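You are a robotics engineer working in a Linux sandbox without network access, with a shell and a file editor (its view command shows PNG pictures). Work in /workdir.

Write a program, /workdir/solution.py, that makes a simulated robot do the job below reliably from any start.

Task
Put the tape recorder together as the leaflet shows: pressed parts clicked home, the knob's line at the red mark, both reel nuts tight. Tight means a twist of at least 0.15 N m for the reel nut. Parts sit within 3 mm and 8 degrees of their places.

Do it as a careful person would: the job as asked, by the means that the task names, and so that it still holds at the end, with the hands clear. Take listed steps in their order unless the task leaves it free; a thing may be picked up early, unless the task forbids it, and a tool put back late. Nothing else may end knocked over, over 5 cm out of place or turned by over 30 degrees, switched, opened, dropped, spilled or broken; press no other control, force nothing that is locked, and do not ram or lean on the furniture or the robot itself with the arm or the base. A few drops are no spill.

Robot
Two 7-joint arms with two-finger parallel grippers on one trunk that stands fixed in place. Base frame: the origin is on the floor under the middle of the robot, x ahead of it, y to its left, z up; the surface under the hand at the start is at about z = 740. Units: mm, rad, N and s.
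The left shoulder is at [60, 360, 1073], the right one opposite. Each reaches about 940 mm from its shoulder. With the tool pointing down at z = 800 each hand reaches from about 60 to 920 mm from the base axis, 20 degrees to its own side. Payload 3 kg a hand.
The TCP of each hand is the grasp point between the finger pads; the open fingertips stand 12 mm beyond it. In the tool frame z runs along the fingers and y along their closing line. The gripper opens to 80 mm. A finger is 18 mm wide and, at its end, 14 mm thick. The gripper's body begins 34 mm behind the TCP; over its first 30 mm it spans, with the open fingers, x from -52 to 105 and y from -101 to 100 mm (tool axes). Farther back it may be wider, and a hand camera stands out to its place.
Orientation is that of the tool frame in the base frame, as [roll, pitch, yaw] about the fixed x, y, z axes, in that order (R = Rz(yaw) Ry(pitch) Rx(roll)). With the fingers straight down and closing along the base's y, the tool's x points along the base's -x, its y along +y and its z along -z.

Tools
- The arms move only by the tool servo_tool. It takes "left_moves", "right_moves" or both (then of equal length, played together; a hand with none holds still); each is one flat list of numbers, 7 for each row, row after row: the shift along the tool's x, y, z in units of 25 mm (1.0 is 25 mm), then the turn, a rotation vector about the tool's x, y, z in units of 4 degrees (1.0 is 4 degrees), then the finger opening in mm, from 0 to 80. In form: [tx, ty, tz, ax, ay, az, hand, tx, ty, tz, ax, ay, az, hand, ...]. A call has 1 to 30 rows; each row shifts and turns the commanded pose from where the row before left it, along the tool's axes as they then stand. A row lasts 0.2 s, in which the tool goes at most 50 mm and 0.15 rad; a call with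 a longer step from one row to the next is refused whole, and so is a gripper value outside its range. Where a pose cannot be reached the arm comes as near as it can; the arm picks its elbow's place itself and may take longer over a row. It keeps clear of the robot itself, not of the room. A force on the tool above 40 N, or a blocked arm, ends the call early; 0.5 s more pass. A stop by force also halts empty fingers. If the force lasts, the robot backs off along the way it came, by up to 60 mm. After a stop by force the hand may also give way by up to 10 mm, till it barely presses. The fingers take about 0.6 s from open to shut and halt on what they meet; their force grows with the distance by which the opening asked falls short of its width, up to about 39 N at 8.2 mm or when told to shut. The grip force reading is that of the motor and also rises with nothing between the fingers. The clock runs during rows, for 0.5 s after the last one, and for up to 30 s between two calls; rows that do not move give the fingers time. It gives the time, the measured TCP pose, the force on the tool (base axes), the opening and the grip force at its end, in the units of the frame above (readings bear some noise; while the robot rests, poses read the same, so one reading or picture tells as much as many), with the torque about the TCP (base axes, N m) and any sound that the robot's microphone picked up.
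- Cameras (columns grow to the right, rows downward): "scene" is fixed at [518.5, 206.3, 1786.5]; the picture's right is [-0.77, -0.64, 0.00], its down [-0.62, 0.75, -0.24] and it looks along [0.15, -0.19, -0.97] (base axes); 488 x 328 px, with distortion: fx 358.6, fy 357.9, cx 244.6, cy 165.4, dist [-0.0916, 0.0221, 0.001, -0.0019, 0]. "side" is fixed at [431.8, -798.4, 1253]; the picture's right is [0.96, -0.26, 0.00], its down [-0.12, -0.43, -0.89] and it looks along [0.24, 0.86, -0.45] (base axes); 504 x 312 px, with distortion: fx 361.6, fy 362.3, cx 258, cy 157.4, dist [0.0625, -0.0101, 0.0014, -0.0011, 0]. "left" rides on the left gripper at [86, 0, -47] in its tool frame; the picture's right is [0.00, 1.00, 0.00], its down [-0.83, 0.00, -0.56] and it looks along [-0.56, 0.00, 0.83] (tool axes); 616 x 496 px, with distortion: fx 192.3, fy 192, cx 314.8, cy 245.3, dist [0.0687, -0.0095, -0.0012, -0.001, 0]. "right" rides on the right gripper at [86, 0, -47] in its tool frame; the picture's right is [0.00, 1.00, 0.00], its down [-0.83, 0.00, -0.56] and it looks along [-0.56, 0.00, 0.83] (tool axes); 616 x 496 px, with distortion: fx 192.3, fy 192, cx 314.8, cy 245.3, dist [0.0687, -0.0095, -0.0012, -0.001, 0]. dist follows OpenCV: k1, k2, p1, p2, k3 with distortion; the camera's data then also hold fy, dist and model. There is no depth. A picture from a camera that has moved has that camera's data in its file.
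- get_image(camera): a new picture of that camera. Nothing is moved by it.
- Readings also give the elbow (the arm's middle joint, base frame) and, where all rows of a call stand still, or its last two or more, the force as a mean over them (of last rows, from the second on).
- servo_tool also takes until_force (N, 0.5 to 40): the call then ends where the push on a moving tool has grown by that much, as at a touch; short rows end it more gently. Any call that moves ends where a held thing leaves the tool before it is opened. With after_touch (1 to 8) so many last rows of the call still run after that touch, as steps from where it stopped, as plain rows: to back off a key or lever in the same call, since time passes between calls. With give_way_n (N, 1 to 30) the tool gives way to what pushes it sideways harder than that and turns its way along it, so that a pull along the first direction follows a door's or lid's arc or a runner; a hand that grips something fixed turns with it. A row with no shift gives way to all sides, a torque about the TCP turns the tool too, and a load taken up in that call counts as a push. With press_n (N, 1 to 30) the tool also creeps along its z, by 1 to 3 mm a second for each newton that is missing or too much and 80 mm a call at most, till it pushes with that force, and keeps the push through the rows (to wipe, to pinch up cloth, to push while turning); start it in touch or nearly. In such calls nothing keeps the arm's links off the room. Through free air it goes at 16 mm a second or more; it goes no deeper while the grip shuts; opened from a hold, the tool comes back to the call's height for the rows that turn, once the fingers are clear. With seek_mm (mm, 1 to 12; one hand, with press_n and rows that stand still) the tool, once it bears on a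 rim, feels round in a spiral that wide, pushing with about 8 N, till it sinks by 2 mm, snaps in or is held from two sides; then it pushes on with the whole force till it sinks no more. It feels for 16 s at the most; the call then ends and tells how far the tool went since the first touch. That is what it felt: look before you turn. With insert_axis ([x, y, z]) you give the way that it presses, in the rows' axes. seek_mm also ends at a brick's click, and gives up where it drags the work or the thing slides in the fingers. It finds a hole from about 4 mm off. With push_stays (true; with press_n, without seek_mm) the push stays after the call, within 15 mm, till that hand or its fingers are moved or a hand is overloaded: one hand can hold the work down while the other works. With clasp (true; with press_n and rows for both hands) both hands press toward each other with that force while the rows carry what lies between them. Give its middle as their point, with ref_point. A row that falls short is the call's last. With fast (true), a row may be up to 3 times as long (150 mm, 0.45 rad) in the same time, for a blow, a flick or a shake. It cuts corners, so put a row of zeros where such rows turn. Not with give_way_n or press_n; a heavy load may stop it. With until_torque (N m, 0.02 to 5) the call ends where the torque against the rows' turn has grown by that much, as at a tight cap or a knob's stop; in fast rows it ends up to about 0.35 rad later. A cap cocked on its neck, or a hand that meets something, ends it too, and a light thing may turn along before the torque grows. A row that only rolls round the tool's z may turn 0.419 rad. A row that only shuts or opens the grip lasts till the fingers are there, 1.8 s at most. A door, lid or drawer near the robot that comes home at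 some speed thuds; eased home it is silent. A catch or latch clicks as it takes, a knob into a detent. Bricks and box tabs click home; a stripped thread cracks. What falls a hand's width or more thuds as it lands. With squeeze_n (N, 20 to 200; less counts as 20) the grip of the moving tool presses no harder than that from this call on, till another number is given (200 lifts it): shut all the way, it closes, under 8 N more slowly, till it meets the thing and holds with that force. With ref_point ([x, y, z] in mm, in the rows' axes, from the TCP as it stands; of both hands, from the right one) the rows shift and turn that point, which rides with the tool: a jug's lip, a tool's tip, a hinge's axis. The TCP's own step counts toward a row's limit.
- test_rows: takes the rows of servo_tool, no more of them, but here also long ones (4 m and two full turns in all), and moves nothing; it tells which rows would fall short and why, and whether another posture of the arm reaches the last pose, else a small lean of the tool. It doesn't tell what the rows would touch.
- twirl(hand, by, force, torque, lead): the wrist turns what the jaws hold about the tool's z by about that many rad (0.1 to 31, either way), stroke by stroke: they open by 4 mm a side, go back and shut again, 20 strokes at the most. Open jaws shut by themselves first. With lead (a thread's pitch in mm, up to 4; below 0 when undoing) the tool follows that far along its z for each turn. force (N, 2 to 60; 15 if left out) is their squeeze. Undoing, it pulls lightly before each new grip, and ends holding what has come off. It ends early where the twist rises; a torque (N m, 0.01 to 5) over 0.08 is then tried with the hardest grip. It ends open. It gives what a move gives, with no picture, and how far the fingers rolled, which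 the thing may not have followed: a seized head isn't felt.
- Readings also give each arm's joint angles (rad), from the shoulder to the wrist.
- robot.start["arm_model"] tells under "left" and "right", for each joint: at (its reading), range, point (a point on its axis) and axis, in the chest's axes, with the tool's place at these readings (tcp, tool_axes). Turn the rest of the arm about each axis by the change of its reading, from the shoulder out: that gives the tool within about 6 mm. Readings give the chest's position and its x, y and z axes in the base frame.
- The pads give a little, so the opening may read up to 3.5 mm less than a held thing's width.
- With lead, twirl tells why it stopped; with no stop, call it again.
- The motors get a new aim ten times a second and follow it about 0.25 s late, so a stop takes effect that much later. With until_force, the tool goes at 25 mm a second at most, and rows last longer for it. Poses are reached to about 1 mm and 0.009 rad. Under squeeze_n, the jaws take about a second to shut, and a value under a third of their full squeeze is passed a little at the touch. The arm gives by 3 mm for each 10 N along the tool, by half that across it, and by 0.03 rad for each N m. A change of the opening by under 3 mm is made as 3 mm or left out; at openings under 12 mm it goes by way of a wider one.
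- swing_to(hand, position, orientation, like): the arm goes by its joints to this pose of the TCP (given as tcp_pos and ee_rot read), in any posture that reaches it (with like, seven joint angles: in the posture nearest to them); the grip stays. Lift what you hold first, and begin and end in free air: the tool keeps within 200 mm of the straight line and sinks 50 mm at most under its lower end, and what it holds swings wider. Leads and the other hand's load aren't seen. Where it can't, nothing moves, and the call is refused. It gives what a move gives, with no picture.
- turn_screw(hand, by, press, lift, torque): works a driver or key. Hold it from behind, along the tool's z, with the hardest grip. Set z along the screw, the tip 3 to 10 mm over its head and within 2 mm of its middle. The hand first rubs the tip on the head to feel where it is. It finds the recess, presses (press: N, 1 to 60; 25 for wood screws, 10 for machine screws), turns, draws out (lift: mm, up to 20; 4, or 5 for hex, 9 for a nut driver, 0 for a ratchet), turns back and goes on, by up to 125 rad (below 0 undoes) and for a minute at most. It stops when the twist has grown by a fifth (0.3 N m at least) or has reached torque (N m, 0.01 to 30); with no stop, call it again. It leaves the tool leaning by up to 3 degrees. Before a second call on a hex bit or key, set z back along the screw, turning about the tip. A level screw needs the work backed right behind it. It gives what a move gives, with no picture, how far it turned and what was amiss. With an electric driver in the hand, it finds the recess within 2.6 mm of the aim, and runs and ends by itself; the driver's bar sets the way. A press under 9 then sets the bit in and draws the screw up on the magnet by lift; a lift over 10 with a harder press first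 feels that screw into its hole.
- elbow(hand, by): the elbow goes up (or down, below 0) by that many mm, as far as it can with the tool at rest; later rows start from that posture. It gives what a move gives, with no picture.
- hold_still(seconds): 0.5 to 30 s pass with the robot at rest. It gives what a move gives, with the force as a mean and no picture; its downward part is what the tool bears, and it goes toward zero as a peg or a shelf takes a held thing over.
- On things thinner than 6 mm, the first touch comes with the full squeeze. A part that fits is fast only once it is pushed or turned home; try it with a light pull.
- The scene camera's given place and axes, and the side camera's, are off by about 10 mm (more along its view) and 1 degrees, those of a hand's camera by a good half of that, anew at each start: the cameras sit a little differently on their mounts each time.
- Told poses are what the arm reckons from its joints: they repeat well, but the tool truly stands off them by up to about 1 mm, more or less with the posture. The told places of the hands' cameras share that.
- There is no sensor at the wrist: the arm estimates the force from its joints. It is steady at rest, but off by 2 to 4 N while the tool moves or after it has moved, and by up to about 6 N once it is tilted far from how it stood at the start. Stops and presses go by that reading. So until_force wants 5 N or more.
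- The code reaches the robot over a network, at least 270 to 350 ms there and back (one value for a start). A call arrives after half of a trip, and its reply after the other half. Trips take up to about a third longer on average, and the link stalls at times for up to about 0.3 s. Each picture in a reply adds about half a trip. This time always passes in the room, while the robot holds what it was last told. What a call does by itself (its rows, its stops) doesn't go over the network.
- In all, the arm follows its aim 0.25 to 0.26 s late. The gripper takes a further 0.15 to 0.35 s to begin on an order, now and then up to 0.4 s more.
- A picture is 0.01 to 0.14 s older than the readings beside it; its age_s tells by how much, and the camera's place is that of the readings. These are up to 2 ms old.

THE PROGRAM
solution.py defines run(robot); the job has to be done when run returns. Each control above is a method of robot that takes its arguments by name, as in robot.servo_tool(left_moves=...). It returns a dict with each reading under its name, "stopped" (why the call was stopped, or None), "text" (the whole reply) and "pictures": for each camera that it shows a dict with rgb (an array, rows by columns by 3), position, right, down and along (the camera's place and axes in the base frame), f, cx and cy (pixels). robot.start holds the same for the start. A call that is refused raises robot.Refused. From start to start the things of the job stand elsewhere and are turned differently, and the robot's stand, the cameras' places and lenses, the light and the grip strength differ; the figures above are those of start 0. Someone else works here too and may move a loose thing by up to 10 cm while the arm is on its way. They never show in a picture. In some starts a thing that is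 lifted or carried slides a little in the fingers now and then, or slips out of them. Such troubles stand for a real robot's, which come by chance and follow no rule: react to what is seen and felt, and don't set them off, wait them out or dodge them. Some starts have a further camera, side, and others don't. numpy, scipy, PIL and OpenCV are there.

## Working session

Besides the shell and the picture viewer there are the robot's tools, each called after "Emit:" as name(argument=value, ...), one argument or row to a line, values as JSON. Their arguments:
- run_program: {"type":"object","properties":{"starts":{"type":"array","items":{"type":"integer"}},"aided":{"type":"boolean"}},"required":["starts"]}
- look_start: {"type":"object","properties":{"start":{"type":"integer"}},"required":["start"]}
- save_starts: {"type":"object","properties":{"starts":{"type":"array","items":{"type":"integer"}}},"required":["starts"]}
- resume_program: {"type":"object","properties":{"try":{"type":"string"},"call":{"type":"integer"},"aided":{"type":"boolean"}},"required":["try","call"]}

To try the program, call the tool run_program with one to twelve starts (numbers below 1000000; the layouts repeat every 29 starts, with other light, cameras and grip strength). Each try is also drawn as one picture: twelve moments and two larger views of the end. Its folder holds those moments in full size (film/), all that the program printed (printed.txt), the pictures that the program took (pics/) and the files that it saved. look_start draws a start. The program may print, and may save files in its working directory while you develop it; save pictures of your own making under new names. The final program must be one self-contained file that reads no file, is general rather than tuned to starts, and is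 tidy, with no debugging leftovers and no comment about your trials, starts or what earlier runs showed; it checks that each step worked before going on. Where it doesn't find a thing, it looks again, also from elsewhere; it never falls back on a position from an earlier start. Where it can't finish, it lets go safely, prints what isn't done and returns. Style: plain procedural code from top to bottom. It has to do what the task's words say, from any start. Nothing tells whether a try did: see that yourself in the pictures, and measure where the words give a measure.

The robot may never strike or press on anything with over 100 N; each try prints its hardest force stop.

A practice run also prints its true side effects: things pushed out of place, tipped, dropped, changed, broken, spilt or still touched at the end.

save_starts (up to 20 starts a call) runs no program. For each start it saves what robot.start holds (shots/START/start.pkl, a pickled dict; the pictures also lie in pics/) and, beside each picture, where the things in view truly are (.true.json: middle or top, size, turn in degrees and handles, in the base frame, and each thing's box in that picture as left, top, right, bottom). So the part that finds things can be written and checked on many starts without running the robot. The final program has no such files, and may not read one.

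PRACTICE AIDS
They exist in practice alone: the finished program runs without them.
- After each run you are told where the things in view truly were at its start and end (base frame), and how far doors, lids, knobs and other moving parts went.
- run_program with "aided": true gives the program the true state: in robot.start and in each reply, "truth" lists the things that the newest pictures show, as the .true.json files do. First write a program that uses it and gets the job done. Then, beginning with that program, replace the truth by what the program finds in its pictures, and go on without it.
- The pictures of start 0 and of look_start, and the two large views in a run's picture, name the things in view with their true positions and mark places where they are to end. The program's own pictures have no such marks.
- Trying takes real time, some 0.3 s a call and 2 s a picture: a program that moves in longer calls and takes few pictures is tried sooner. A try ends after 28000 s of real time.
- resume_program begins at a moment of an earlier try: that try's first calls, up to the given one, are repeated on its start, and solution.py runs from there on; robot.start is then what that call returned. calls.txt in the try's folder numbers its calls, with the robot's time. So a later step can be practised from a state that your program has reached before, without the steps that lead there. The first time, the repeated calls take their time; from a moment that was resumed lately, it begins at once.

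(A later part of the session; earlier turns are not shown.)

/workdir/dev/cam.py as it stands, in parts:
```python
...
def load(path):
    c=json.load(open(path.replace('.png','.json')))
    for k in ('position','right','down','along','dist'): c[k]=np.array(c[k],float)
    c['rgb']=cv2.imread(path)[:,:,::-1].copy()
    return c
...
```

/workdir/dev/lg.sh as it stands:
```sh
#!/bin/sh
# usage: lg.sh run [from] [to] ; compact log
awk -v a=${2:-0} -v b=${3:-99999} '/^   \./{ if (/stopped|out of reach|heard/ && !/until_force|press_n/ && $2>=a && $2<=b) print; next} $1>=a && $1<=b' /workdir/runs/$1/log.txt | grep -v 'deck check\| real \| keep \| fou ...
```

```bash
cd /workdir && for s in 63 66 78 81 54; do echo "== $s"; grep 'ORACLE\|SITE FAILED\|STOPPED\|LOST\|pick failed' runs/026_start$s/log.txt | grep -v 'LOST.*None$' | sed 's/  */ /g; s/ truth//; s/mine //; s/ORACLE //' | awk '{ if ($2=="good") {g++; if ($0 ~ / (90|-90|180) [0-9.]+$/) l++} else print } END {print "good",g,"of which leaning",l}' | cut -c1-140; done
```

```text
== 63
608 BAD head block [641.0, 107.0, 825.0] -74.0 26 812.0 True [644.4 106.89 106.25] 90 812.0
666 BAD head block [641.0, 107.0, 825.0] -74.0 26 812.0 True [644.68 106.99 106.22] 90 812.0
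725 BAD head block [641.0, 107.0, 825.0] -74.0 26 812.0 True [644.52 107.15 106.23] 90 812.0
748 pick failed head block [640.6 106.7 825.8] 26.6
792 BAD head block [641.0, 107.0, 825.0] -74.0 27 812.0 True [645.26 107.36 106.09] -90 812.0
815 pick failed head block [641.1 106.6 825.2] 26.9
858 BAD head block [642.0, 108.0, 826.0] -74.0 27 812.0 True [645.64 107.2 106.02] -90 812.0
1541 BAD roller cap [642.0, -65.0, 818.0] -119.0 0 812.0 True [ 717.58 -339.97 -0. ] 180 740.0
good 15 of which leaning 3
== 66
1151 SITE FAILED roller cap there is no room to take or to put down the roller cap
1259 BAD roller cap [658.0, -84.0, 756.0] 23.0 0 750.0 True [ 718.78 -289.08 -0. ] 180 740.0
1884 BAD reel nut [741.0, 222.0, 841.0] -136.0 0 833.0 False [740.4 223. 0. ] 0 740.0
1894 SITE FAILED reel nut there is no room to take or to put down the reel nut
1994 SITE FAILED reel nut there is no room to take or to put down the reel nut
good 15 of which leaning 6
== 78
336 BAD reel nut [740.0, 269.0, 748.0] 61.0 180 740.0 True [535.01 344.07 0. ] 180 740.0
1068 BAD roller cap [640.0, 44.0, 819.0] -109.0 90 812.0 True [630.99 28.43 0. ] 180 826.3
1866 BAD roller cap [721.0, -135.0, 747.0] 170.0 90 740.0 True [ 720.13 -135.15 -0. ] 0 740.0
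2277 BAD roller cap [356.0, -407.0, 7.0] 14.0 86 740.0 False [657.5 -54.3 0. ] 0 740.0
2317 pick failed roller cap [ 356.2 -407.3 756.7] 0.0
2394 BAD roller cap [356.0, -407.0, 7.0] 14.0 86 740.0 True [751.07 150.57 -0. ] 180 826.3
2431 pick failed roller cap [ 356. -407. 755.3] 0.0
2533 BAD roller cap [356.0, -407.0, 7.0] 14.0 86 740.0 True [642.65 27.29 0. ] 180 812.0
2571 pick failed roller cap [ 356.1 -407. 755.6] 0.0
2634 BAD roller cap [356.0, -407.0, 7.0] 14.0 86 740.0 True [645.36 8.96 -0. ] 180 812.0
2681 pick failed roller cap [ 356.6 -406.9 755.8] 0.0
2782 BAD roller cap [356.0, -407.0, 7.0] 14.0 86 740.0 True [634.15 158.83 0. ] 180 812.0
2822 pick failed roller cap [ 356.1 -406.8 755.8] 0.0
2883 BAD roller cap [356.0, -407.0, 7.0] 14.0 86 740.0 True [643.8 8.33 0. ] 180 812.0
2928 pick failed roller cap [ 356.2 -406.8 755.9] 0.0
2988 BAD roller cap [356.0, -407.0, 7.0] 14.0 86 740.0 True [645.51 9.19 -0. ] 180 812.0
3035 pick failed roller cap [ 356.3 -406.7 755.4] 0.0
3125 BAD roller cap [356.0, -407.0, 7.0] 14.0 86 740.0 True [634.24 158.45 0. ] 180 812.0
3162 pick failed roller cap [ 356.5 -407.2 755.2] 0.0
good 24 of which leaning 18
== 81
1290 BAD reel platter [703.0, 268.0, 745.0] 117.0 0 740.0 False [709.7 256.5 0. ] 0 740.0
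1816 BAD reel nut [701.0, 271.0, 748.0] 132.0 180 740.0 False [ 705. 296.26 -190. ] 180 740.0
1989 BAD reel nut [696.0, 271.0, 748.0] -54.0 180 740.0 False [ 700. 296.26 -190. ] 180 740.0
2165 BAD reel nut [690.0, 275.0, 748.0] 115.0 180 740.0 False [ 695. 296.26 -190. ] 180 740.0
2342 BAD reel nut [684.0, 271.0, 748.0] -76.0 180 740.0 False [ 690. 296.26 -190. ] 180 740.0
2512 BAD reel nut [681.0, 274.0, 748.0] 91.0 180 740.0 True [627.27 175.94 -0. ] 180 812.0
2730 BAD reel nut [682.0, 270.0, 748.0] -124.0 180 740.0 False [ 685. 296.26 -190. ] 180 740.0
2909 BAD reel nut [681.0, 273.0, 748.0] 45.0 180 740.0 False [ 685. 296.26 -190. ] 180 740.0
3092 BAD reel nut [674.0, 266.0, 748.0] -148.0 180 740.0 False [ 680. 296.26 -190. ] 180 740.0
3304 BAD reel nut [775.0, 203.0, 836.0] 116.0 30 820.0 True [654.9 47. -0. ] 180 812.0
3316 SITE FAILED reel nut there is no room to take or to put down the reel nut
good 13 of which leaning 2
== 54
289 BAD roller cap [681.0, 117.0, 747.0] -55.0 90 740.0 True [681.23 116.9 0. ] 0 740.0
864 BAD guide roller [724.0, 302.0, 749.0] -80.0 90 740.0 False [733.6 287.2 0. ] 0 740.0
953 BAD empty reel [765.0, 299.0, 746.0] -85.0 0 740.0 False [775.62 300.32 2.37] 0 740.0
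1368 BAD roller cap [665.0, -22.0, 818.0] 81.0 0 812.0 False [652.5 -8.2 0. ] 0 740.0
1522 SITE FAILED roller cap there is no room to take or to put down the roller cap
2066 BAD reel nut [715.0, 256.0, 748.0] 2.0 180 740.0 False [ 720. 276.7 -190. ] 180 740.0
2251 BAD reel nut [719.0, 257.0, 748.0] -162.0 180 740.0 False [ 715. 276.7 -170. ] 180 740.0
2452 BAD reel nut [716.0, 250.0, 748.0] 11.0 180 740.0 False [ 720. 276.7 -190. ] 180 740.0
2632 BAD reel nut [718.0, 251.0, 748.0] -161.0 180 740.0 False [ 715. 276.7 -170. ] 180 740.0
2782 BAD reel nut [726.0, 253.0, 748.0] 32.0 180 740.0 True [619.87 156.98 -0. ] 180 812.0
2974 BAD reel nut [733.0, 253.0, 748.0] -129.0 180 740.0 False [ 725. 276.7 -170. ] 180 740.0
3048 BAD reel nut [739.0, 253.0, 748.0] 63.0 180 740.0 True [627.14 161.72 0. ] 180 833.5
3236 BAD reel nut [744.0, 257.0, 748.0] -113.0 180 740.0 False [ 740. 276.7 -170. ] 180 740.0
3326 BAD reel nut [740.0, 252.0, 748.0] 56.0 180 740.0 True [535.69 335.71 -0. ] 180 740.0
3518 BAD reel nut [743.0, 257.0, 748.0] -114.0 180 740.0 False [ 740. 276.7 -170. ] 180 740.0
good 8 of which leaning 2
```

```bash
cd /workdir && for s in 38 42 70 72 76 84 68; do echo "== $s"; grep 'ORACLE\|LOST\|pick failed' runs/026_start$s/log.txt | sed 's/  */ /g; s/ truth//; s/mine //; s/ORACLE //' | cut -c1-120; done; W=170 dev/lg.sh 026_start81 1165 1300;  W=170 dev/lg.sh 026_start54 740 960
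```

```text
== 38
114 LOST head block [635.4 91.2 791.5] 0.0 None
138 good head block [615.0, 35.0, 749.0] 93.0 0 740.0 True [611.26 35.17 92.72] 0 740.0
228 LOST guide roller [637.1 120.3 859.1] 0.0 None
249 good guide roller [654.0, 106.0, 747.0] 180.0 0 740.0 True [654.64 106.77 -0. ] 0 740.0
== 42
533 good pinch roller [619.0, 213.0, 747.0] -70.0 0 740.0 True [619.23 212.66 -0. ] 0 740.0
== 70
304 good guide roller [591.0, 281.0, 747.0] -14.0 0 740.0 True [591.25 281.08 -0. ] 0 740.0
436 good head block [707.0, -305.0, 749.0] -92.0 0 740.0 True [ 711.5 -305.39 268.33] 0 740.0
== 72
263 good roller cap [635.0, 298.0, 746.0] 120.0 0 740.0 True [634.51 298.19 -0. ] 0 740.0
555 good pinch roller [775.0, -128.0, 747.0] 126.0 0 740.0 True [ 775.32 -128.77 -0. ] 0 740.0
== 76
287 good reel nut [592.0, 280.0, 748.0] -28.0 0 740.0 True [592.19 279.67 0. ] 0 740.0
395 pick failed head block [623.5 264.4 771. ] 59.0
404 pick failed head block [621.8 264.4 771.2] 59.0
414 pick failed head block [622. 264.2 771.3] 59.0
423 pick failed head block [621. 263.4 771.2] 59.0
433 pick failed head block [621. 262.4 771. ] 59.0
442 pick failed head block [620.3 261.1 771.1] 59.0
451 pick failed head block [618.8 259.6 771.2] 59.0
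481 good head block [633.0, 273.0, 749.0] -147.0 0 740.0 True [635.69 269.38 213.35] 0 740.0
== 84
259 good roller cap [628.0, -231.0, 746.0] -122.0 0 740.0 True [ 628.52 -230.99 -0. ] 0 740.0
600 good pinch roller [635.0, 173.0, 747.0] -13.0 0 740.0 True [635.14 173.36 -0. ] 0 740.0
902 LOST reel platter [ 695. -342.9 873. ] 0.0 None
922 good reel platter [689.0, -347.0, 745.0] 28.0 0 740.0 True [ 689.65 -347.24 -0. ] 0 740.0
== 68
122 LOST reel platter [667. 193.9 804.2] 0.0 None
143 good reel platter [666.0, 184.0, 745.0] 7.0 0 740.0 True [665.07 183.02 0. ] 0 740.0
190 LOST pinch roller [628.7 183.3 813.9] 0.0 None
210 good pinch roller [629.0, 176.0, 747.0] 162.0 0 740.0 True [628.34 175.28 0. ] 0 740.0
254 LOST speed knob [564.3 -84.6 784.1] 0.0 None
276 good speed knob [558.0, -69.0, 748.0] 86.0 0 740.0 True [557.71 -68.39 175. ] 0 740.0
1166 INJECTED reel platter [709.7 256.5 871.6] uv [-161. -1.]
1166 LOST reel platter [709.7 256.5 871.6] 0.0 None
1173 places reel platter [(0.51, ([704., 262., 0.]), 740.0), (0.23, ([782., 240., 0.]), 812.0), (0.17, ([642., 240., 0.]), 812.0), (0.15, ([802., 254., 0.]), 740.0)]
1190 stances reel platter [(0.18, 0)]
1190 examined reel platter 0.18 [700.41 256.06 -0. ] 740.0 0 E [ -2.6 -11.9] 0.0 tilt 0 z 745.0
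1202 stances reel platter [(0.12, 0)]
1202 examined reel platter 0.12 [782.9 240.16 0. ] 812.0 0 E [ 79.9 -27.8] 0.0 tilt 0 z 745.0
1213 stances reel platter [(0.13, 0)]
1213 examined reel platter 0.13 [653.29 237.81 -0. ] 812.0 0 E [-49.7 -30.2] 0.0 tilt 0 z 745.0
1227 stances reel platter [(0.12, 0)]
1227 examined reel platter 0.12 [789.64 254.64 0. ] 740.0 0 E [ 86.6 -13.4] 0.0 tilt 0 z 745.0
1246 places reel platter [(0.42, ([706., 242., 0.]), 740.0), (0.26, ([ 774., -296., 0.]), 740.0)]
1270 stances reel platter [(0.13, 0)]
1270 examined reel platter 0.13 [701.02 254.63 -0. ] 740.0 0 E [ -2. -13.4] 0.0 tilt 0 z 745.0
1290 stances reel platter [(0.13, 0)]
1290 examined reel platter 0.13 [ 771.79 -299.37 -0. ] 740.0 0 E [ 66.8 -190.4] 0.0 tilt 0 z 745.0
1290 ORACLE BAD reel platter truth [703.0, 268.0, 745.0] 117.0 0 740.0 mine False [709.7 256.5 0. ] 0 740.0
748 confirm pinch roller 0.75 [ 1.8 -1.2] 0 E [ 2. -2.1] 0.0 tilt 0 z 747.0
756 took pinch roller miss [ 0.1 0.3 -0.3] w 27.0
761 in hand pinch roller E [ 1.4 -2.5] 0.0 tilt 0 z 856.0 expected z 856.4
771 touch pinch roller 7.1 [2.7, -2.5, 0.8]
777 pressed pinch roller 0.2 False
781 seated pinch roller 1.0 [-0.05 -0.59] E [ 0.9 -1.3] 0.0 tilt 0 z 819.0
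781 mount guide roller left [827. 404. 0.] yaw -100 -70 17
786 confirm guide roller 0.78 [1. 0.] 0 E [ 0.9 -1.6] 0.0 tilt 0 z 747.0
796 took guide roller miss [-0. 0.9 0.2] w 16.8
 . 799.4 l p[733.6, 287.2, 861.8] F[0.8, 1.4, 3.0] w28.7 heard: thud
801 INJECTED guide roller [733.6 287.2 861.8] uv [-215. 29.]
801 LOST guide roller [733.6 287.2 861.8] 0.0 None
810 places guide roller []
830 places guide roller [(0.19, ([ 634., -398., 0.]), 740.0), (0.23, ([ 634., -334., 0.]), 740.0)]
850 stances guide roller [(0.06, 0), (0.05, 90), (0.09, 90), (0.05, 90), (0.15, 90), (0.08, 90), (0.09, 90)]
850 examined guide roller 0.15 [ 628.35 -398.86 97.85] 740.0 90 E [ -95.7 -700.9] 0.0 tilt 90 z 749.0
864 stances guide roller [(0.16, 0), (0.14, 90), (0.32, 90), (0.02, 90), (0.03, 90), (0.12, 90), (0.14, 90)]
864 examined guide roller 0.32 [ 629.3 -332.89 1.8 ] 740.0 90 E [ -94.7 -634.9] 0.0 tilt 90 z 749.0
864 ORACLE BAD guide roller truth [724.0, 302.0, 749.0] -80.0 90 740.0 mine False [733.6 287.2 0. ] 0 740.0
881 stances guide roller [(0.6, 0), (0.62, 90), (0.63, 90), (0.32, 90), (0.76, 90), (0.79, 90), (0.65, 90)]
881 examined guide roller 0.79 [724.26 301.1 99.51] 740.0 90 E [ 0.3 -0.9] 0.0 tilt 90 z 749.0
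881 shift empty reel left [776. 300. 2.] 0 [820. 311.7] yaw -28 -10 0 0 28
890 confirm empty reel 0.23 [-0.8 -1. ] 0 E [9.8 0.3] -2.6 tilt 0 z 746.0
899 places empty reel [(0.24, ([807., 301., 0.]), 740.0)]
910 stances empty reel [(0.05, 0)]
910 examined empty reel 0.05 [805.1 308.54 -44.29] 740.0 0 E [40.1 9.5] -49.3 tilt 0 z 746.0
931 places empty reel [(0.23, ([806., 301., 0.]), 740.0)]
953 stances empty reel [(0.07, 0)]
953 examined empty reel 0.07 [805.28 307.7 -46.28] 740.0 0 E [40.3 8.7] -51.3 tilt 0 z 746.0
953 ORACLE BAD empty reel truth [765.0, 299.0, 746.0] -85.0 0 740.0 mine False [775.62 300.32 2.37] 0 740.0
```

```bash
cd /workdir && W=190 dev/lg.sh 026_start81 1640 1900; grep -h 'examined\|ORACLE' runs/026_*/log.txt | awk '/examined/{last=$0} /ORACLE/{ if ($0 ~ /mine True/) print $3, last}' | sed 's/examined//; s/\[[^]]*\]//g; s/TRUTH.*//' | awk '{k=$1" "$3" "$4" "$7; a[k]=a[k]" "$5} END {for (k in a) print k,":",a[k]}' | sort
```

```text
1641 places reel nut [(0.48, ([720., 274., 0.]), 740.0), (0.44, ([628., 62., 0.]), 812.0), (0.42, ([652., 72., 0.]), 833.5), (0.39, ([656., 54., 0.]), 812.0)]
1657 stances reel nut [(0.01, 0), (1.12, 180), ((0.26), 90)]
1657 examined reel nut 1.12 [720.51 274.23 -0. ] 740.0 180 E [0.5 0.2] 0.0 tilt 180 z 748.0
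1657 ORACLE good reel nut truth [720.0, 274.0, 748.0] -41.0 180 740.0 mine True [720.51 274.23 -0. ] 180 740.0
1657 shift reel nut left [721. 274. -0.] 180 [705. 296.26] yaw 90 -100 -45 18 15
1666 confirm reel nut 0.99 [-0.1 -0.8] 0 E [ 0.4 -0.6] 0.0 tilt 180 z 748.0
1673 took reel nut miss [ 0.2 -0.1 0.4] w 25.0
1686 put reel nut 1.2
1700 places reel nut [(0.54, ([548., 379., 0.]), 740.0), (0.48, ([640., 197., 0.]), 833.5), (0.4, ([642., 167., 0.]), 833.5), (0.39, ([630., 141., 0.]), 812.0)]
1712 stances reel nut [(0.37, 0), (0.53, 180), (0.25, 90)]
1712 examined reel nut 0.53 [534.87 389.93 -0. ] 740.0 180 E [-166.1 118.9] 0.0 tilt 180 z 748.0
1721 stances reel nut [(0.44, 0), (0.55, 180), ((0.33), 90)]
1721 examined reel nut 0.55 [630.43 186.95 0. ] 833.5 180 E [-70.6 -84. ] 0.0 tilt 180 z 748.0
1731 stances reel nut [(0.43, 0), (0.53, 180), ((0.34), 90)]
1731 examined reel nut 0.53 [631.87 180.42 0. ] 833.5 180 E [-69.1 -90.6] 0.0 tilt 180 z 748.0
1742 stances reel nut [(0.22, 0), (-0.03, 180), ((0.09), 90)]
1742 examined reel nut 0.22 [620.47 138.37 0. ] 812.0 0 E [ -80.5 -132.6] 0.0 tilt 180 z 748.0
1764 places reel nut [(0.37, ([640., 195., 0.]), 833.5), (0.35, ([636., 191., 0.]), 812.0), (0.32, ([650., 17., 0.]), 812.0), (0.3, ([626., 25., 0.]), 833.5)]
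1784 stances reel nut [(0.28, 0), (0.47, 180), (0.34, 90)]
1784 examined reel nut 0.47 [630.92 186.07 -0. ] 833.5 180 E [-70.1 -84.9] 0.0 tilt 180 z 748.0
1794 stances reel nut [(0.44, 0), (0.54, 180), ((0.33), 90)]
1794 examined reel nut 0.54 [625.75 179.3 -0. ] 812.0 180 E [-75.3 -91.7] 0.0 tilt 180 z 748.0
1805 stances reel nut [(0.51, 0), (0.19, 180), (0.24, 90)]
1805 examined reel nut 0.51 [638.78 34.74 0. ] 812.0 0 E [-93.2 191.7] 0.0 tilt 0 z 748.0
1816 stances reel nut [(0.53, 0), (0.02, 180), ((0.28), 90)]
1816 examined reel nut 0.53 [627.49 35.87 0. ] 833.5 0 E [-104.5 192.9] 0.0 tilt 0 z 748.0
1816 ORACLE BAD reel nut truth [701.0, 271.0, 748.0] 132.0 180 740.0 mine False [ 705. 296.26 -190. ] 180 740.0
1833 stances reel nut [(0.02, 0), (1.1, 180), ((0.51), 90)]
1833 examined reel nut 1.1 [700.95 271.77 -0. ] 740.0 180 E [-0. 0.8] 0.0 tilt 180 z 748.0
1833 shift reel nut left [701. 272. -0.] 180 [700. 296.26] yaw 90 -100 -45 18 13
1842 confirm reel nut 1.0 [-0.1 -1. ] 0 E [-0.1 -0.2] 0.0 tilt 180 z 748.0
1850 took reel nut miss [-0.1 -0. -0.5] w 24.5
1863 put reel nut 0.3
1876 places reel nut [(0.47, ([638., 195., 0.]), 833.5), (0.43, ([546., 383., 0.]), 740.0), (0.39, ([640., 165., 0.]), 833.5), (0.37, ([636., 191., 0.]), 812.0)]
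1885 stances reel nut [(0.27, 0), (0.54, 180), (0.35, 90)]
1885 examined reel nut 0.54 [632.41 187.73 -0. ] 833.5 180 E [-63.6 -83.3] 0.0 tilt 180 z 748.0
1898 stances reel nut [(0.33, 0), (0.51, 180), (0.26, 90)]
1898 examined reel nut 0.51 [534.97 391.14 -0. ] 740.0 180 E [-161. 120.1] 0.0 tilt 180 z 748.0
BAD head block 90 :  0.65 0.65 0.63 0.63 0.61
BAD reel nut 180 :  0.61 0.66 0.55 0.63 0.68 0.61
BAD roller cap 0 :  0.76 0.79
BAD roller cap 180 :  0.6 0.61 0.63 0.62 0.68 0.62 0.67 0.61 0.65 0.7
good empty reel 0 :  0.85
good full reel 0 :  0.81
good guide roller 0 :  1.0 0.99 1.0 1.0 0.99 1.0 0.99 0.95 1.0 0.72
good guide roller 90 :  0.72
good head block 0 :  1.0 0.94 1.0 1.0 0.99
good head block 180 :  1.14 1.17
good head block 90 :  0.97 0.92 0.98
good head cover 0 :  1.0 0.97
good pinch roller 0 :  1.0 0.91 0.91 1.0 0.99 0.98 1.0
good reel nut 0 :  1.0 0.99 0.88 0.83
good reel nut 180 :  1.17 0.93 1.2 1.12 1.16
good reel nut 90 :  0.76 0.79 0.89
good reel platter 0 :  0.97 0.99 1.0 0.82 0.98 0.99 0.85 1.0 0.91 1.0
good roller cap 0 :  0.97 0.82 0.85 0.89 0.65 0.88 0.97 1.0 0.96 0.96 0.98 0.85 0.95 0.85 0.95
good roller cap 180 :  1.18 1.19
good roller cap 90 :  0.95 0.8 0.84 0.77 0.79 0.92 0.95 0.9 0.91 0.95 0.84 0.77 0.91 0.87 0.7
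good speed knob 0 :  0.84 0.91 0.86 0.82
```

```bash
cd /workdir/dev && cat crop.py && python crop.py 026_start81,1174,1191,703,268 026_start81,1712,1735,701,271 026_start63,590,609,641,107,820
```

```text
from off import *
G=source(*'abc'); S=G['S']
def crop(r,xyz,half=50,z=4,label=''):
    v=load_view(G,r); c=G['project'](v,np.array(xyz,float)); x0,y0=(c-half).astype(int)
    im=np.clip(v['rgb'][:,:,::-1]/150,0,1.7)**0.7*170; im=cv2.warpAffine(im.astype(np.uint8),np.float32([[z,0,-x0*z],[0,z,-y0*z]]),(int(2*half*z),int(2*half*z)),flags=cv2.INTER_CUBIC)
    cv2.putText(im,'%s %.0f'%(label,r['t']),(5,15),0,0.5,(0,255,255)); return im
if __name__=='__main__':
    ims=[]
    for a in sys.argv[1:]:
        run,t0,t1,x,y,*z=a.split(','); R=run_views(G,'/workdir/runs/'+run)
        ims+=[crop(r,(float(x),float(y),float(z[0]) if z else 750),60,3,run[-3:]) for r in R if float(t0)<=r['t']<=float(t1)]
    sheet(ims[:20],5)
```

View /workdir/dev/m.png

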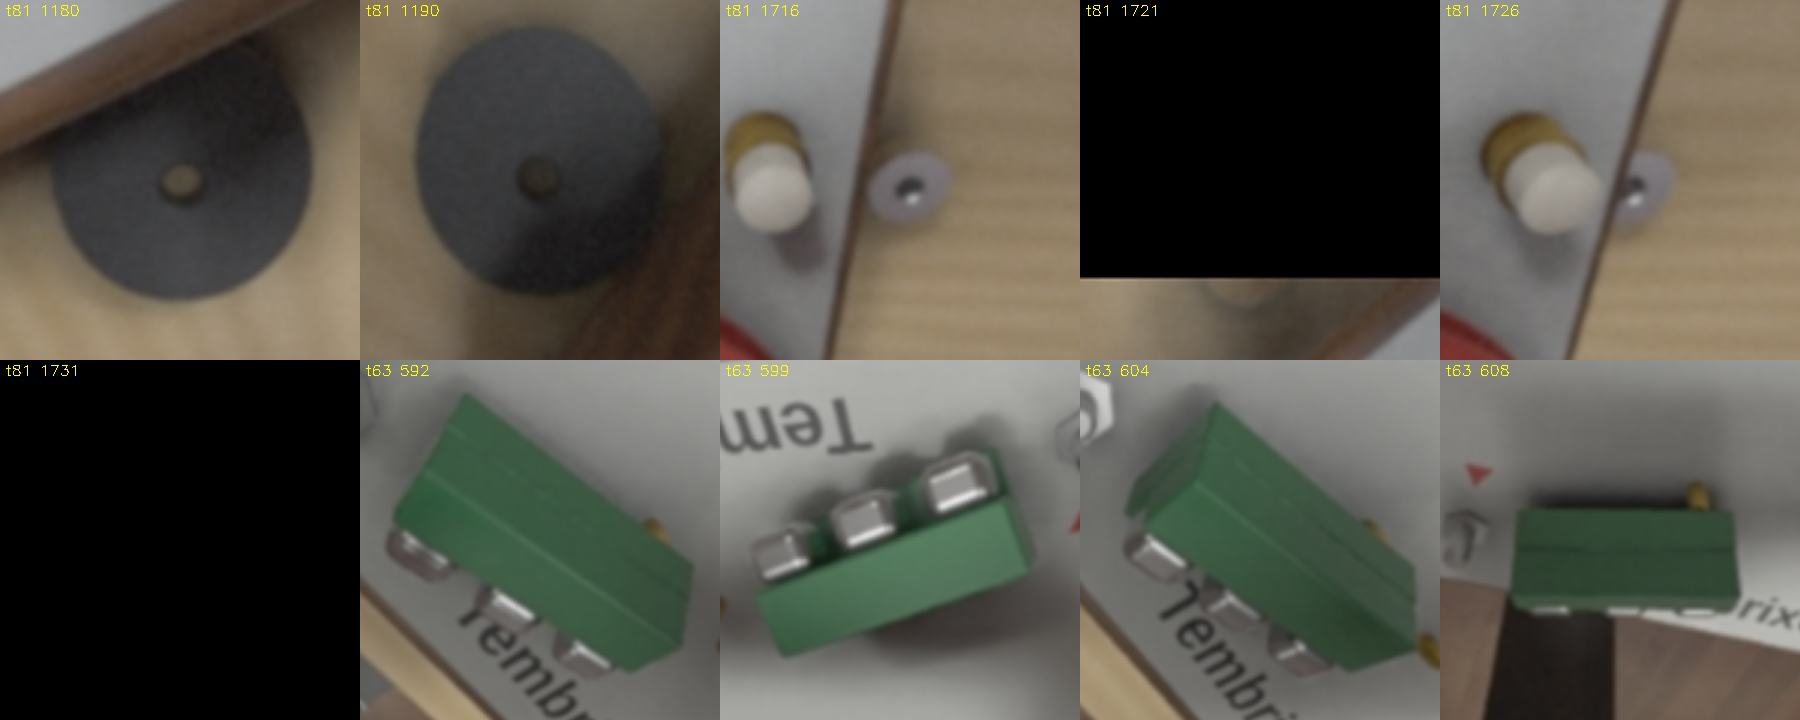

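```bash
cd /workdir && cat > dev/st3.py <<'EOF'
from off import *
for d in sorted(sum([glob.glob('/workdir/runs/%s_*'%a) for a in sys.argv[1:]],[])):
    L=open(d+'/log.txt').read().split('\n'); o=[]
    for i,l in enumerate(L):
        if re.match(r'\d+ twirl .* True',l):
            m=re.search(r'F\[([^]]*)\].*strokes: (\d+)',L[i-1]); o.append('z%s r%s F[%s] s%s'%(l.split()[2],l.split()[3],m.group(1),m.group(2)))
    P=open(d+'/printed.txt').read() if 0 else ''
    if o: print(d[-11:],' | '.join(o))
EOF
cd dev; python st3.py 024 025 026; ls ../runs/026_start72; ls ../runs/026_start72/film
```

```text
025_start40 z-0.5 r38.519000000000005 F[0.6, 0.1, -1.5] s6 | z0.4 r52.325 F[1.7, -1.8, 0.2] s2 | z1.1 r57.945 F[1.4, -1.1, -1.4] s7 | z1.3 r51.783 F[0.5, -0.5, -0.2] s5
025_start41 z-0.4 r38.693 F[-0.6, 1.5, -0.6] s7 | z0.7 r57.874 F[-0.5, -0.3, -0.2] s7 | z-0.8 r38.676 F[-0.2, 0.2, 0.3] s5 | z1.1 r45.151 F[-0.8, 0.5, 0.3] s7 | z1.1 r57.578 F[1.2, 0.8, 0.7] s2
025_start42 z-0.5 r37.995000000000005 F[-1.5, -1.3, -1.5] s6 | z0.0 r46.791000000000004 F[-1.2, -0.8, -1.9] s8 | z-0.3 r38.292 F[1.2, 0.6, -0.8] s6 | z2.1 r54.087 F[0.7, 0.7, 0.8] s2
025_start43 z-0.2 r37.821 F[0.6, 0.8, -1.0] s6 | z0.8 r41.661 F[0.7, 0.1, 0.0] s4 | z-0.1 r43.755 F[1.2, 0.0, -1.1] s3 | z0.4 r37.838 F[-3.1, -1.2, -1.0] s5
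025_start45 z-0.5 r39.583 F[0.4, -0.4, -0.2] s7 | z1.4 r54.086999999999996 F[1.2, 0.0, -1.2] s2 | z-0.4 r40.857 F[0.2, 1.4, 0.5] s2 | z1.6 r52.219 F[0.1, -0.3, 0.0] s8
025_start47 z-0.5 r37.978 F[-2.0, -0.6, -2.3] s6 | z1.7 r48.45 F[-1.0, -2.6, -0.7] s6 | z0.0 r38.013000000000005 F[1.3, 0.6, -1.4] s5 | z1.5 r46.687000000000005 F[-0.2, 0.2, 0.3] s7
025_start49 z-0.2 r37.471000000000004 F[0.1, -0.3, -0.4] s5 | z1.2 r52.498000000000005 F[0.8, 1.3, -0.9] s2 | z0.9 r38.92 F[0.5, -0.5, 1.6] s5 | z-0.3 r50.300000000000004 F[0.1, -0.4, 1.6] s2 | z0.7 r55.431000000000004 F[-0.2, -0.3, -0.1] s8
025_start52 z-1.0 r38.309 F[1.2, -0.6, 3.1] s6 | z-1.0 r42.724999999999994 F[0.2, 0.1, 0.8] s4 | z0.1 r45.849 F[0.9, 1.0, 0.9] s5 | z-0.8 r59.339999999999996 F[-0.4, -0.6, 1.8] s6 | z0.5 r38.938 F[-0.1, -0.2, 1.7] s5 | z1.3 r51.504000000000005 F[-0.8, -0.4, 0.9] s8
025_start55 z-0.2 r38.222 F[0.7, 0.7, -0.6] s6 | z0.5 r43.807 F[1.3, 0.6, -1.3] s6 | z-0.8 r52.726 F[1.4, 0.2, -1.4] s8 | z-0.6 r37.908 F[-0.6, -0.9, -0.2] s7 | z0.6 r41.224000000000004 F[-1.1, -1.2, -0.7] s4 | z0.4 r50.19500000000001 F[-0.4, -1.2, -0.1] s8
025_start57 z1.0 r61.085 F[0.3, -1.1, 0.6] s3 | z0.1 r39.217 F[0.4, -1.0, 0.6] s5 | z0.6 r48.623999999999995 F[-0.5, -1.9, -2.3] s7
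026_start38 z0.7 r37.9 F[-0.4, -1.9, -0.9] s6 | z-0.3 r38.4 F[0.4, -2.3, -1.6] s6
026_start42 z0.7 r37.6 F[-0.2, 0.3, -2.1] s5 | z-0.4 r37.6 F[1.5, 0.0, 0.0] s7
026_start70 z-0.2 r38.2 F[-0.5, 0.6, -0.5] s5 | z0.4 r37.5 F[0.9, -1.4, 0.4] s5
026_start72 z0.1 r37.9 F[-0.1, -2.5, 1.9] s5 | z-1.5 r38.8 F[-2.2, 0.4, 1.4] s8
026_start76 z-0.6 r37.5 F[-0.1, -0.7, 0.6] s6 | z-0.4 r37.5 F[1.1, 0.6, -0.5] s6
calls.txt
film
film.png
log.txt
pics
printed.txt
solution.py
state1.pkl
state10.pkl
state11.pkl
state12.pkl
state13.pkl
state14.pkl
state15.pkl
state16.pkl
state2.pkl
state3.pkl
state4.pkl
state5.pkl
state6.pkl
state7.pkl
state8.pkl
state9.pkl
views.pkl
00_0s.png
01_59s.png
02_96s.png
03_162s.png
04_226s.png
05_320s.png
06_445s.png
07_620s.png
08_811s.png
09_1030s.png
10_1225s.png
11_1364s.png
```

```bash
cd /workdir && grep -h 'shift \|ORACLE' runs/02[36]_*/log.txt | awk '/ shift /{ n=NF; if ($(n-1)!=$(n-2)) {last=$0; pend=1} else pend=0; next} /ORACLE/{ if (pend) {print last, "=>", $0; pend=0} }' | sed -E 's/^[0-9]+ shift //; s/(left|right) \[[^]]*\]//; s/\[[^]]*\] yaw [-0-9]+ [-0-9]+//; s/=> [0-9]+ ORACLE.*truth \[[^]]*\] [-0-9.]+ ([0-9]+).*/=> \1/' | awk '{$(NF-2)=""; print}' | sort | uniq -c; grep -n "nut" dev/../shots/0/pics/000_scene.true.json | head -3; python - <<'EOF'
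import json
print([t for t in json.load(open('/workdir/shots/0/pics/000_scene.true.json'))['things'] if t['name']=='reel nut'][0])
EOF
```

```text
      1 guide roller 90 -30 18  => 180
      1 head block -90 0 -45  => 180
      1 head block 180 18 -45  => 180
      1 head block 180 18 -45  => 90
      1 head block 90 0 -45  => 0
      1 head cover 180 18 -45  => 90
      1 head cover 90 18 -45  => 0
      1 reel nut 180 -45 18  => 0
     15 reel nut 180 -45 18  => 180
      4 reel nut 180 18 -45  => 180
      1 reel nut 90 18 -45  => 0
      6 roller cap -90 0 18  => 86
      3 roller cap -90 0 18  => 90
      1 roller cap -90 18 -45  => 0
      2 roller cap -90 18 -45  => 180
      1 roller cap -90 18 -45  => 86
      1 roller cap 180 18 -45  => 86
      1 roller cap 180 18 -45  => 89
      1 roller cap 90 0 18  => 90
      1 roller cap 90 18 -45  => 0
1:{"time_s": 0.0, "things": [{"name": "tape recorder", "centre": [866.0, 5.0, 792.0], "size": [290.0, 220.0, 104.0], "yaw": -90.0, "tilt": 0, "foot_top_z": [740.0, 844.0], "box": [136, 65, 258, 185]}, {"name": "reel platter", "centre": [691.0, -43.0, 745.0], "size": [54.0, 54.0, 10.0], "yaw": -36.0, "tilt": 0, "foot_top_z": [740.0, 750.0], "box": [245, 143, 262, 160]}, {"name": "full reel", "centre": [833.0, -277.0, 746.0], "size": [126.0, 126.0, 12.0], "yaw": -97.0, "tilt": 0, "foot_top_z": [740.0, 751.0], "box": [245, 53, 285, 90]}, {"name": "guide roller", "centre": [685.0, 209.0, 747.0], "size": [18.0, 17.0, 14.0], "yaw": 65.0, "tilt": 0, "foot_top_z": [740.0, 754.0], "box": [196, 214, 203, 220]}, {"name": "reel platter", "centre": [703.0, -215.0, 745.0], "size": [54.0, 54.0, 10.0], "yaw": -100.0, "tilt": 0, "foot_top_z": [740.0, 750.0], "box": [277, 101, 294, 118]}, {"name": "empty reel", "centre": [804.0, 255.0, 746.0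], "size": [126.0, 126.0, 12.0], "yaw": -88.0, "tilt": 0, "foot_top_z": [740.0, 751.0], "box": [137, 181, 180, 225]}, {"name": "guide roller", "centre": [591.0, 158.0, 747.0], "size": [18.0, 17.0, 14.0], "yaw": -150.0, "tilt": 0, "foot_top_z": [740.0, 754.0], "box": [232, 221, 239, 228]}, {"name": "pinch roller", "centre": [558.0, 324.0, 747.0], "size": [28.0, 28.0, 14.0], "yaw": -41.0, "tilt": 0, "foot_top_z": [740.0, 754.0], "box": [201, 272, 212, 283]}, {"name": "reel nut", "centre": [607.0, 220.0, 748.0], "size": [26.0, 26.0, 16.0], "yaw": 66.0, "tilt": 0, "foot_top_z": [740.0, 756.0], "box": [212, 233, 222, 242]}, {"name": "reel nut", "centre": [581.0, -195.0, 748.0], "size": [26.0, 26.0, 16.0], "yaw": 108.0, "tilt": 0, "foot_top_z": [740.0, 756.0], "box": [308, 133, 317, 142]}, {"name": "roller cap", "centre": [687.0, -301.0, 746.0], "size": [14.0, 14.0, 12.0], "yaw": -9.0, "tilt": 0, "foot_top_z": [740.0, 751.0]}, {"name": "roller cap", "centre": [691.0, -346.0, 746.0], "size": [14.0, 14.0, 12.0], "yaw": 77.0, "tilt": 0, "foot_top_z": [740.0, 751.0]}, {"name": "roller cap", "centre": [710.0, 18.0, 746.0], "size": [14.0, 14.0, 12.0], "yaw": 180.0, "tilt": 0, "foot_top_z": [740.0, 751.0]}, {"name": "head block", "centre": [691.0, 136.0, 749.0], "size": [48.0, 22.0, 19.0], "yaw": 115.0, "tilt": 0, "foot_top_z": [740.0, 759.0], "box": [209, 188, 220, 205]}, {"name": "head cover", "centre": [618.0, 30.0, 752.0], "size": [55.0, 29.0, 24.0], "yaw": -6.0, "tilt": 0, "foot_top_z": [740.0, 764.0], "box": [246, 174, 267, 195]}, {"name": "speed knob", "centre": [582.0, -42.0, 748.0], "size": [22.0, 22.0, 16.0], "yaw": 68.0, "tilt": 0, "foot_top_z": [740.0, 756.0], "box": [278, 171, 285, 178]}]}
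{'name': 'reel nut', 'centre': [607.0, 220.0, 748.0], 'size': [26.0, 26.0, 16.0], 'yaw': 66.0, 'tilt': 0, 'foot_top_z': [740.0, 756.0], 'box': [212, 233, 222, 242]}
```

```bash
cd /workdir/dev && python crop.py 026_start81,1645,1670,720,274 026_start81,1686,1701,701,271 026_start78,3176,3176,0,0 2>&1 | tail -1; grep 'shift reel nut\|examined reel nut' ../runs/026_start78/log.txt | cut -c1-150 | head -20
```

```text
156 shift reel nut right [709. -89.  -0.] 0 [ 710.   -167.89] yaw 140 80 0 0 6
201 examined reel nut 0.76 [ 648.51 -122.35   78.87] 740.0 90 TRUTH err [-1.5  1.7] 0.0 tilt 88 z 753.0
211 shift reel nut right [ 649. -122.   79.] 90 [ 645.   -182.89] yaw 154 90 0 0 6
236 examined reel nut 0.79 [ 648.95 -122.49   79.06] 740.0 90 TRUTH err [-1.   1.5] 0.0 tilt 88 z 753.0
246 shift reel nut right [ 649. -122.   79.] 90 [ 645.   -182.89] yaw 154 90 0 0 6
288 examined reel nut 0.89 [ 646.12 -183.51   12.43] 740.0 90 TRUTH err [0.1 1.5] 0.0 tilt 88 z 753.0
294 shift reel nut left [698. 233.  -0.] 0 [710.   332.11] yaw -50 -40 0 0 17
336 examined reel nut 0.63 [535.01 344.07   0.  ] 740.0 180 TRUTH err [-205.    75.1] 0.0 tilt 180 z 748.0
354 examined reel nut 1.19 [740.11 268.02  -0.  ] 740.0 180 TRUTH err [ 0.1 -1. ] 0.0 tilt 180 z 748.0
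354 shift reel nut left [740. 268.  -0.] 180 [715.   332.11] yaw 10 -40 0 0 3
407 examined reel nut 1.2 [714.6  332.32   0.  ] 740.0 180 TRUTH err [-0.4 -0.7] 0.0 tilt 180 z 748.0
```

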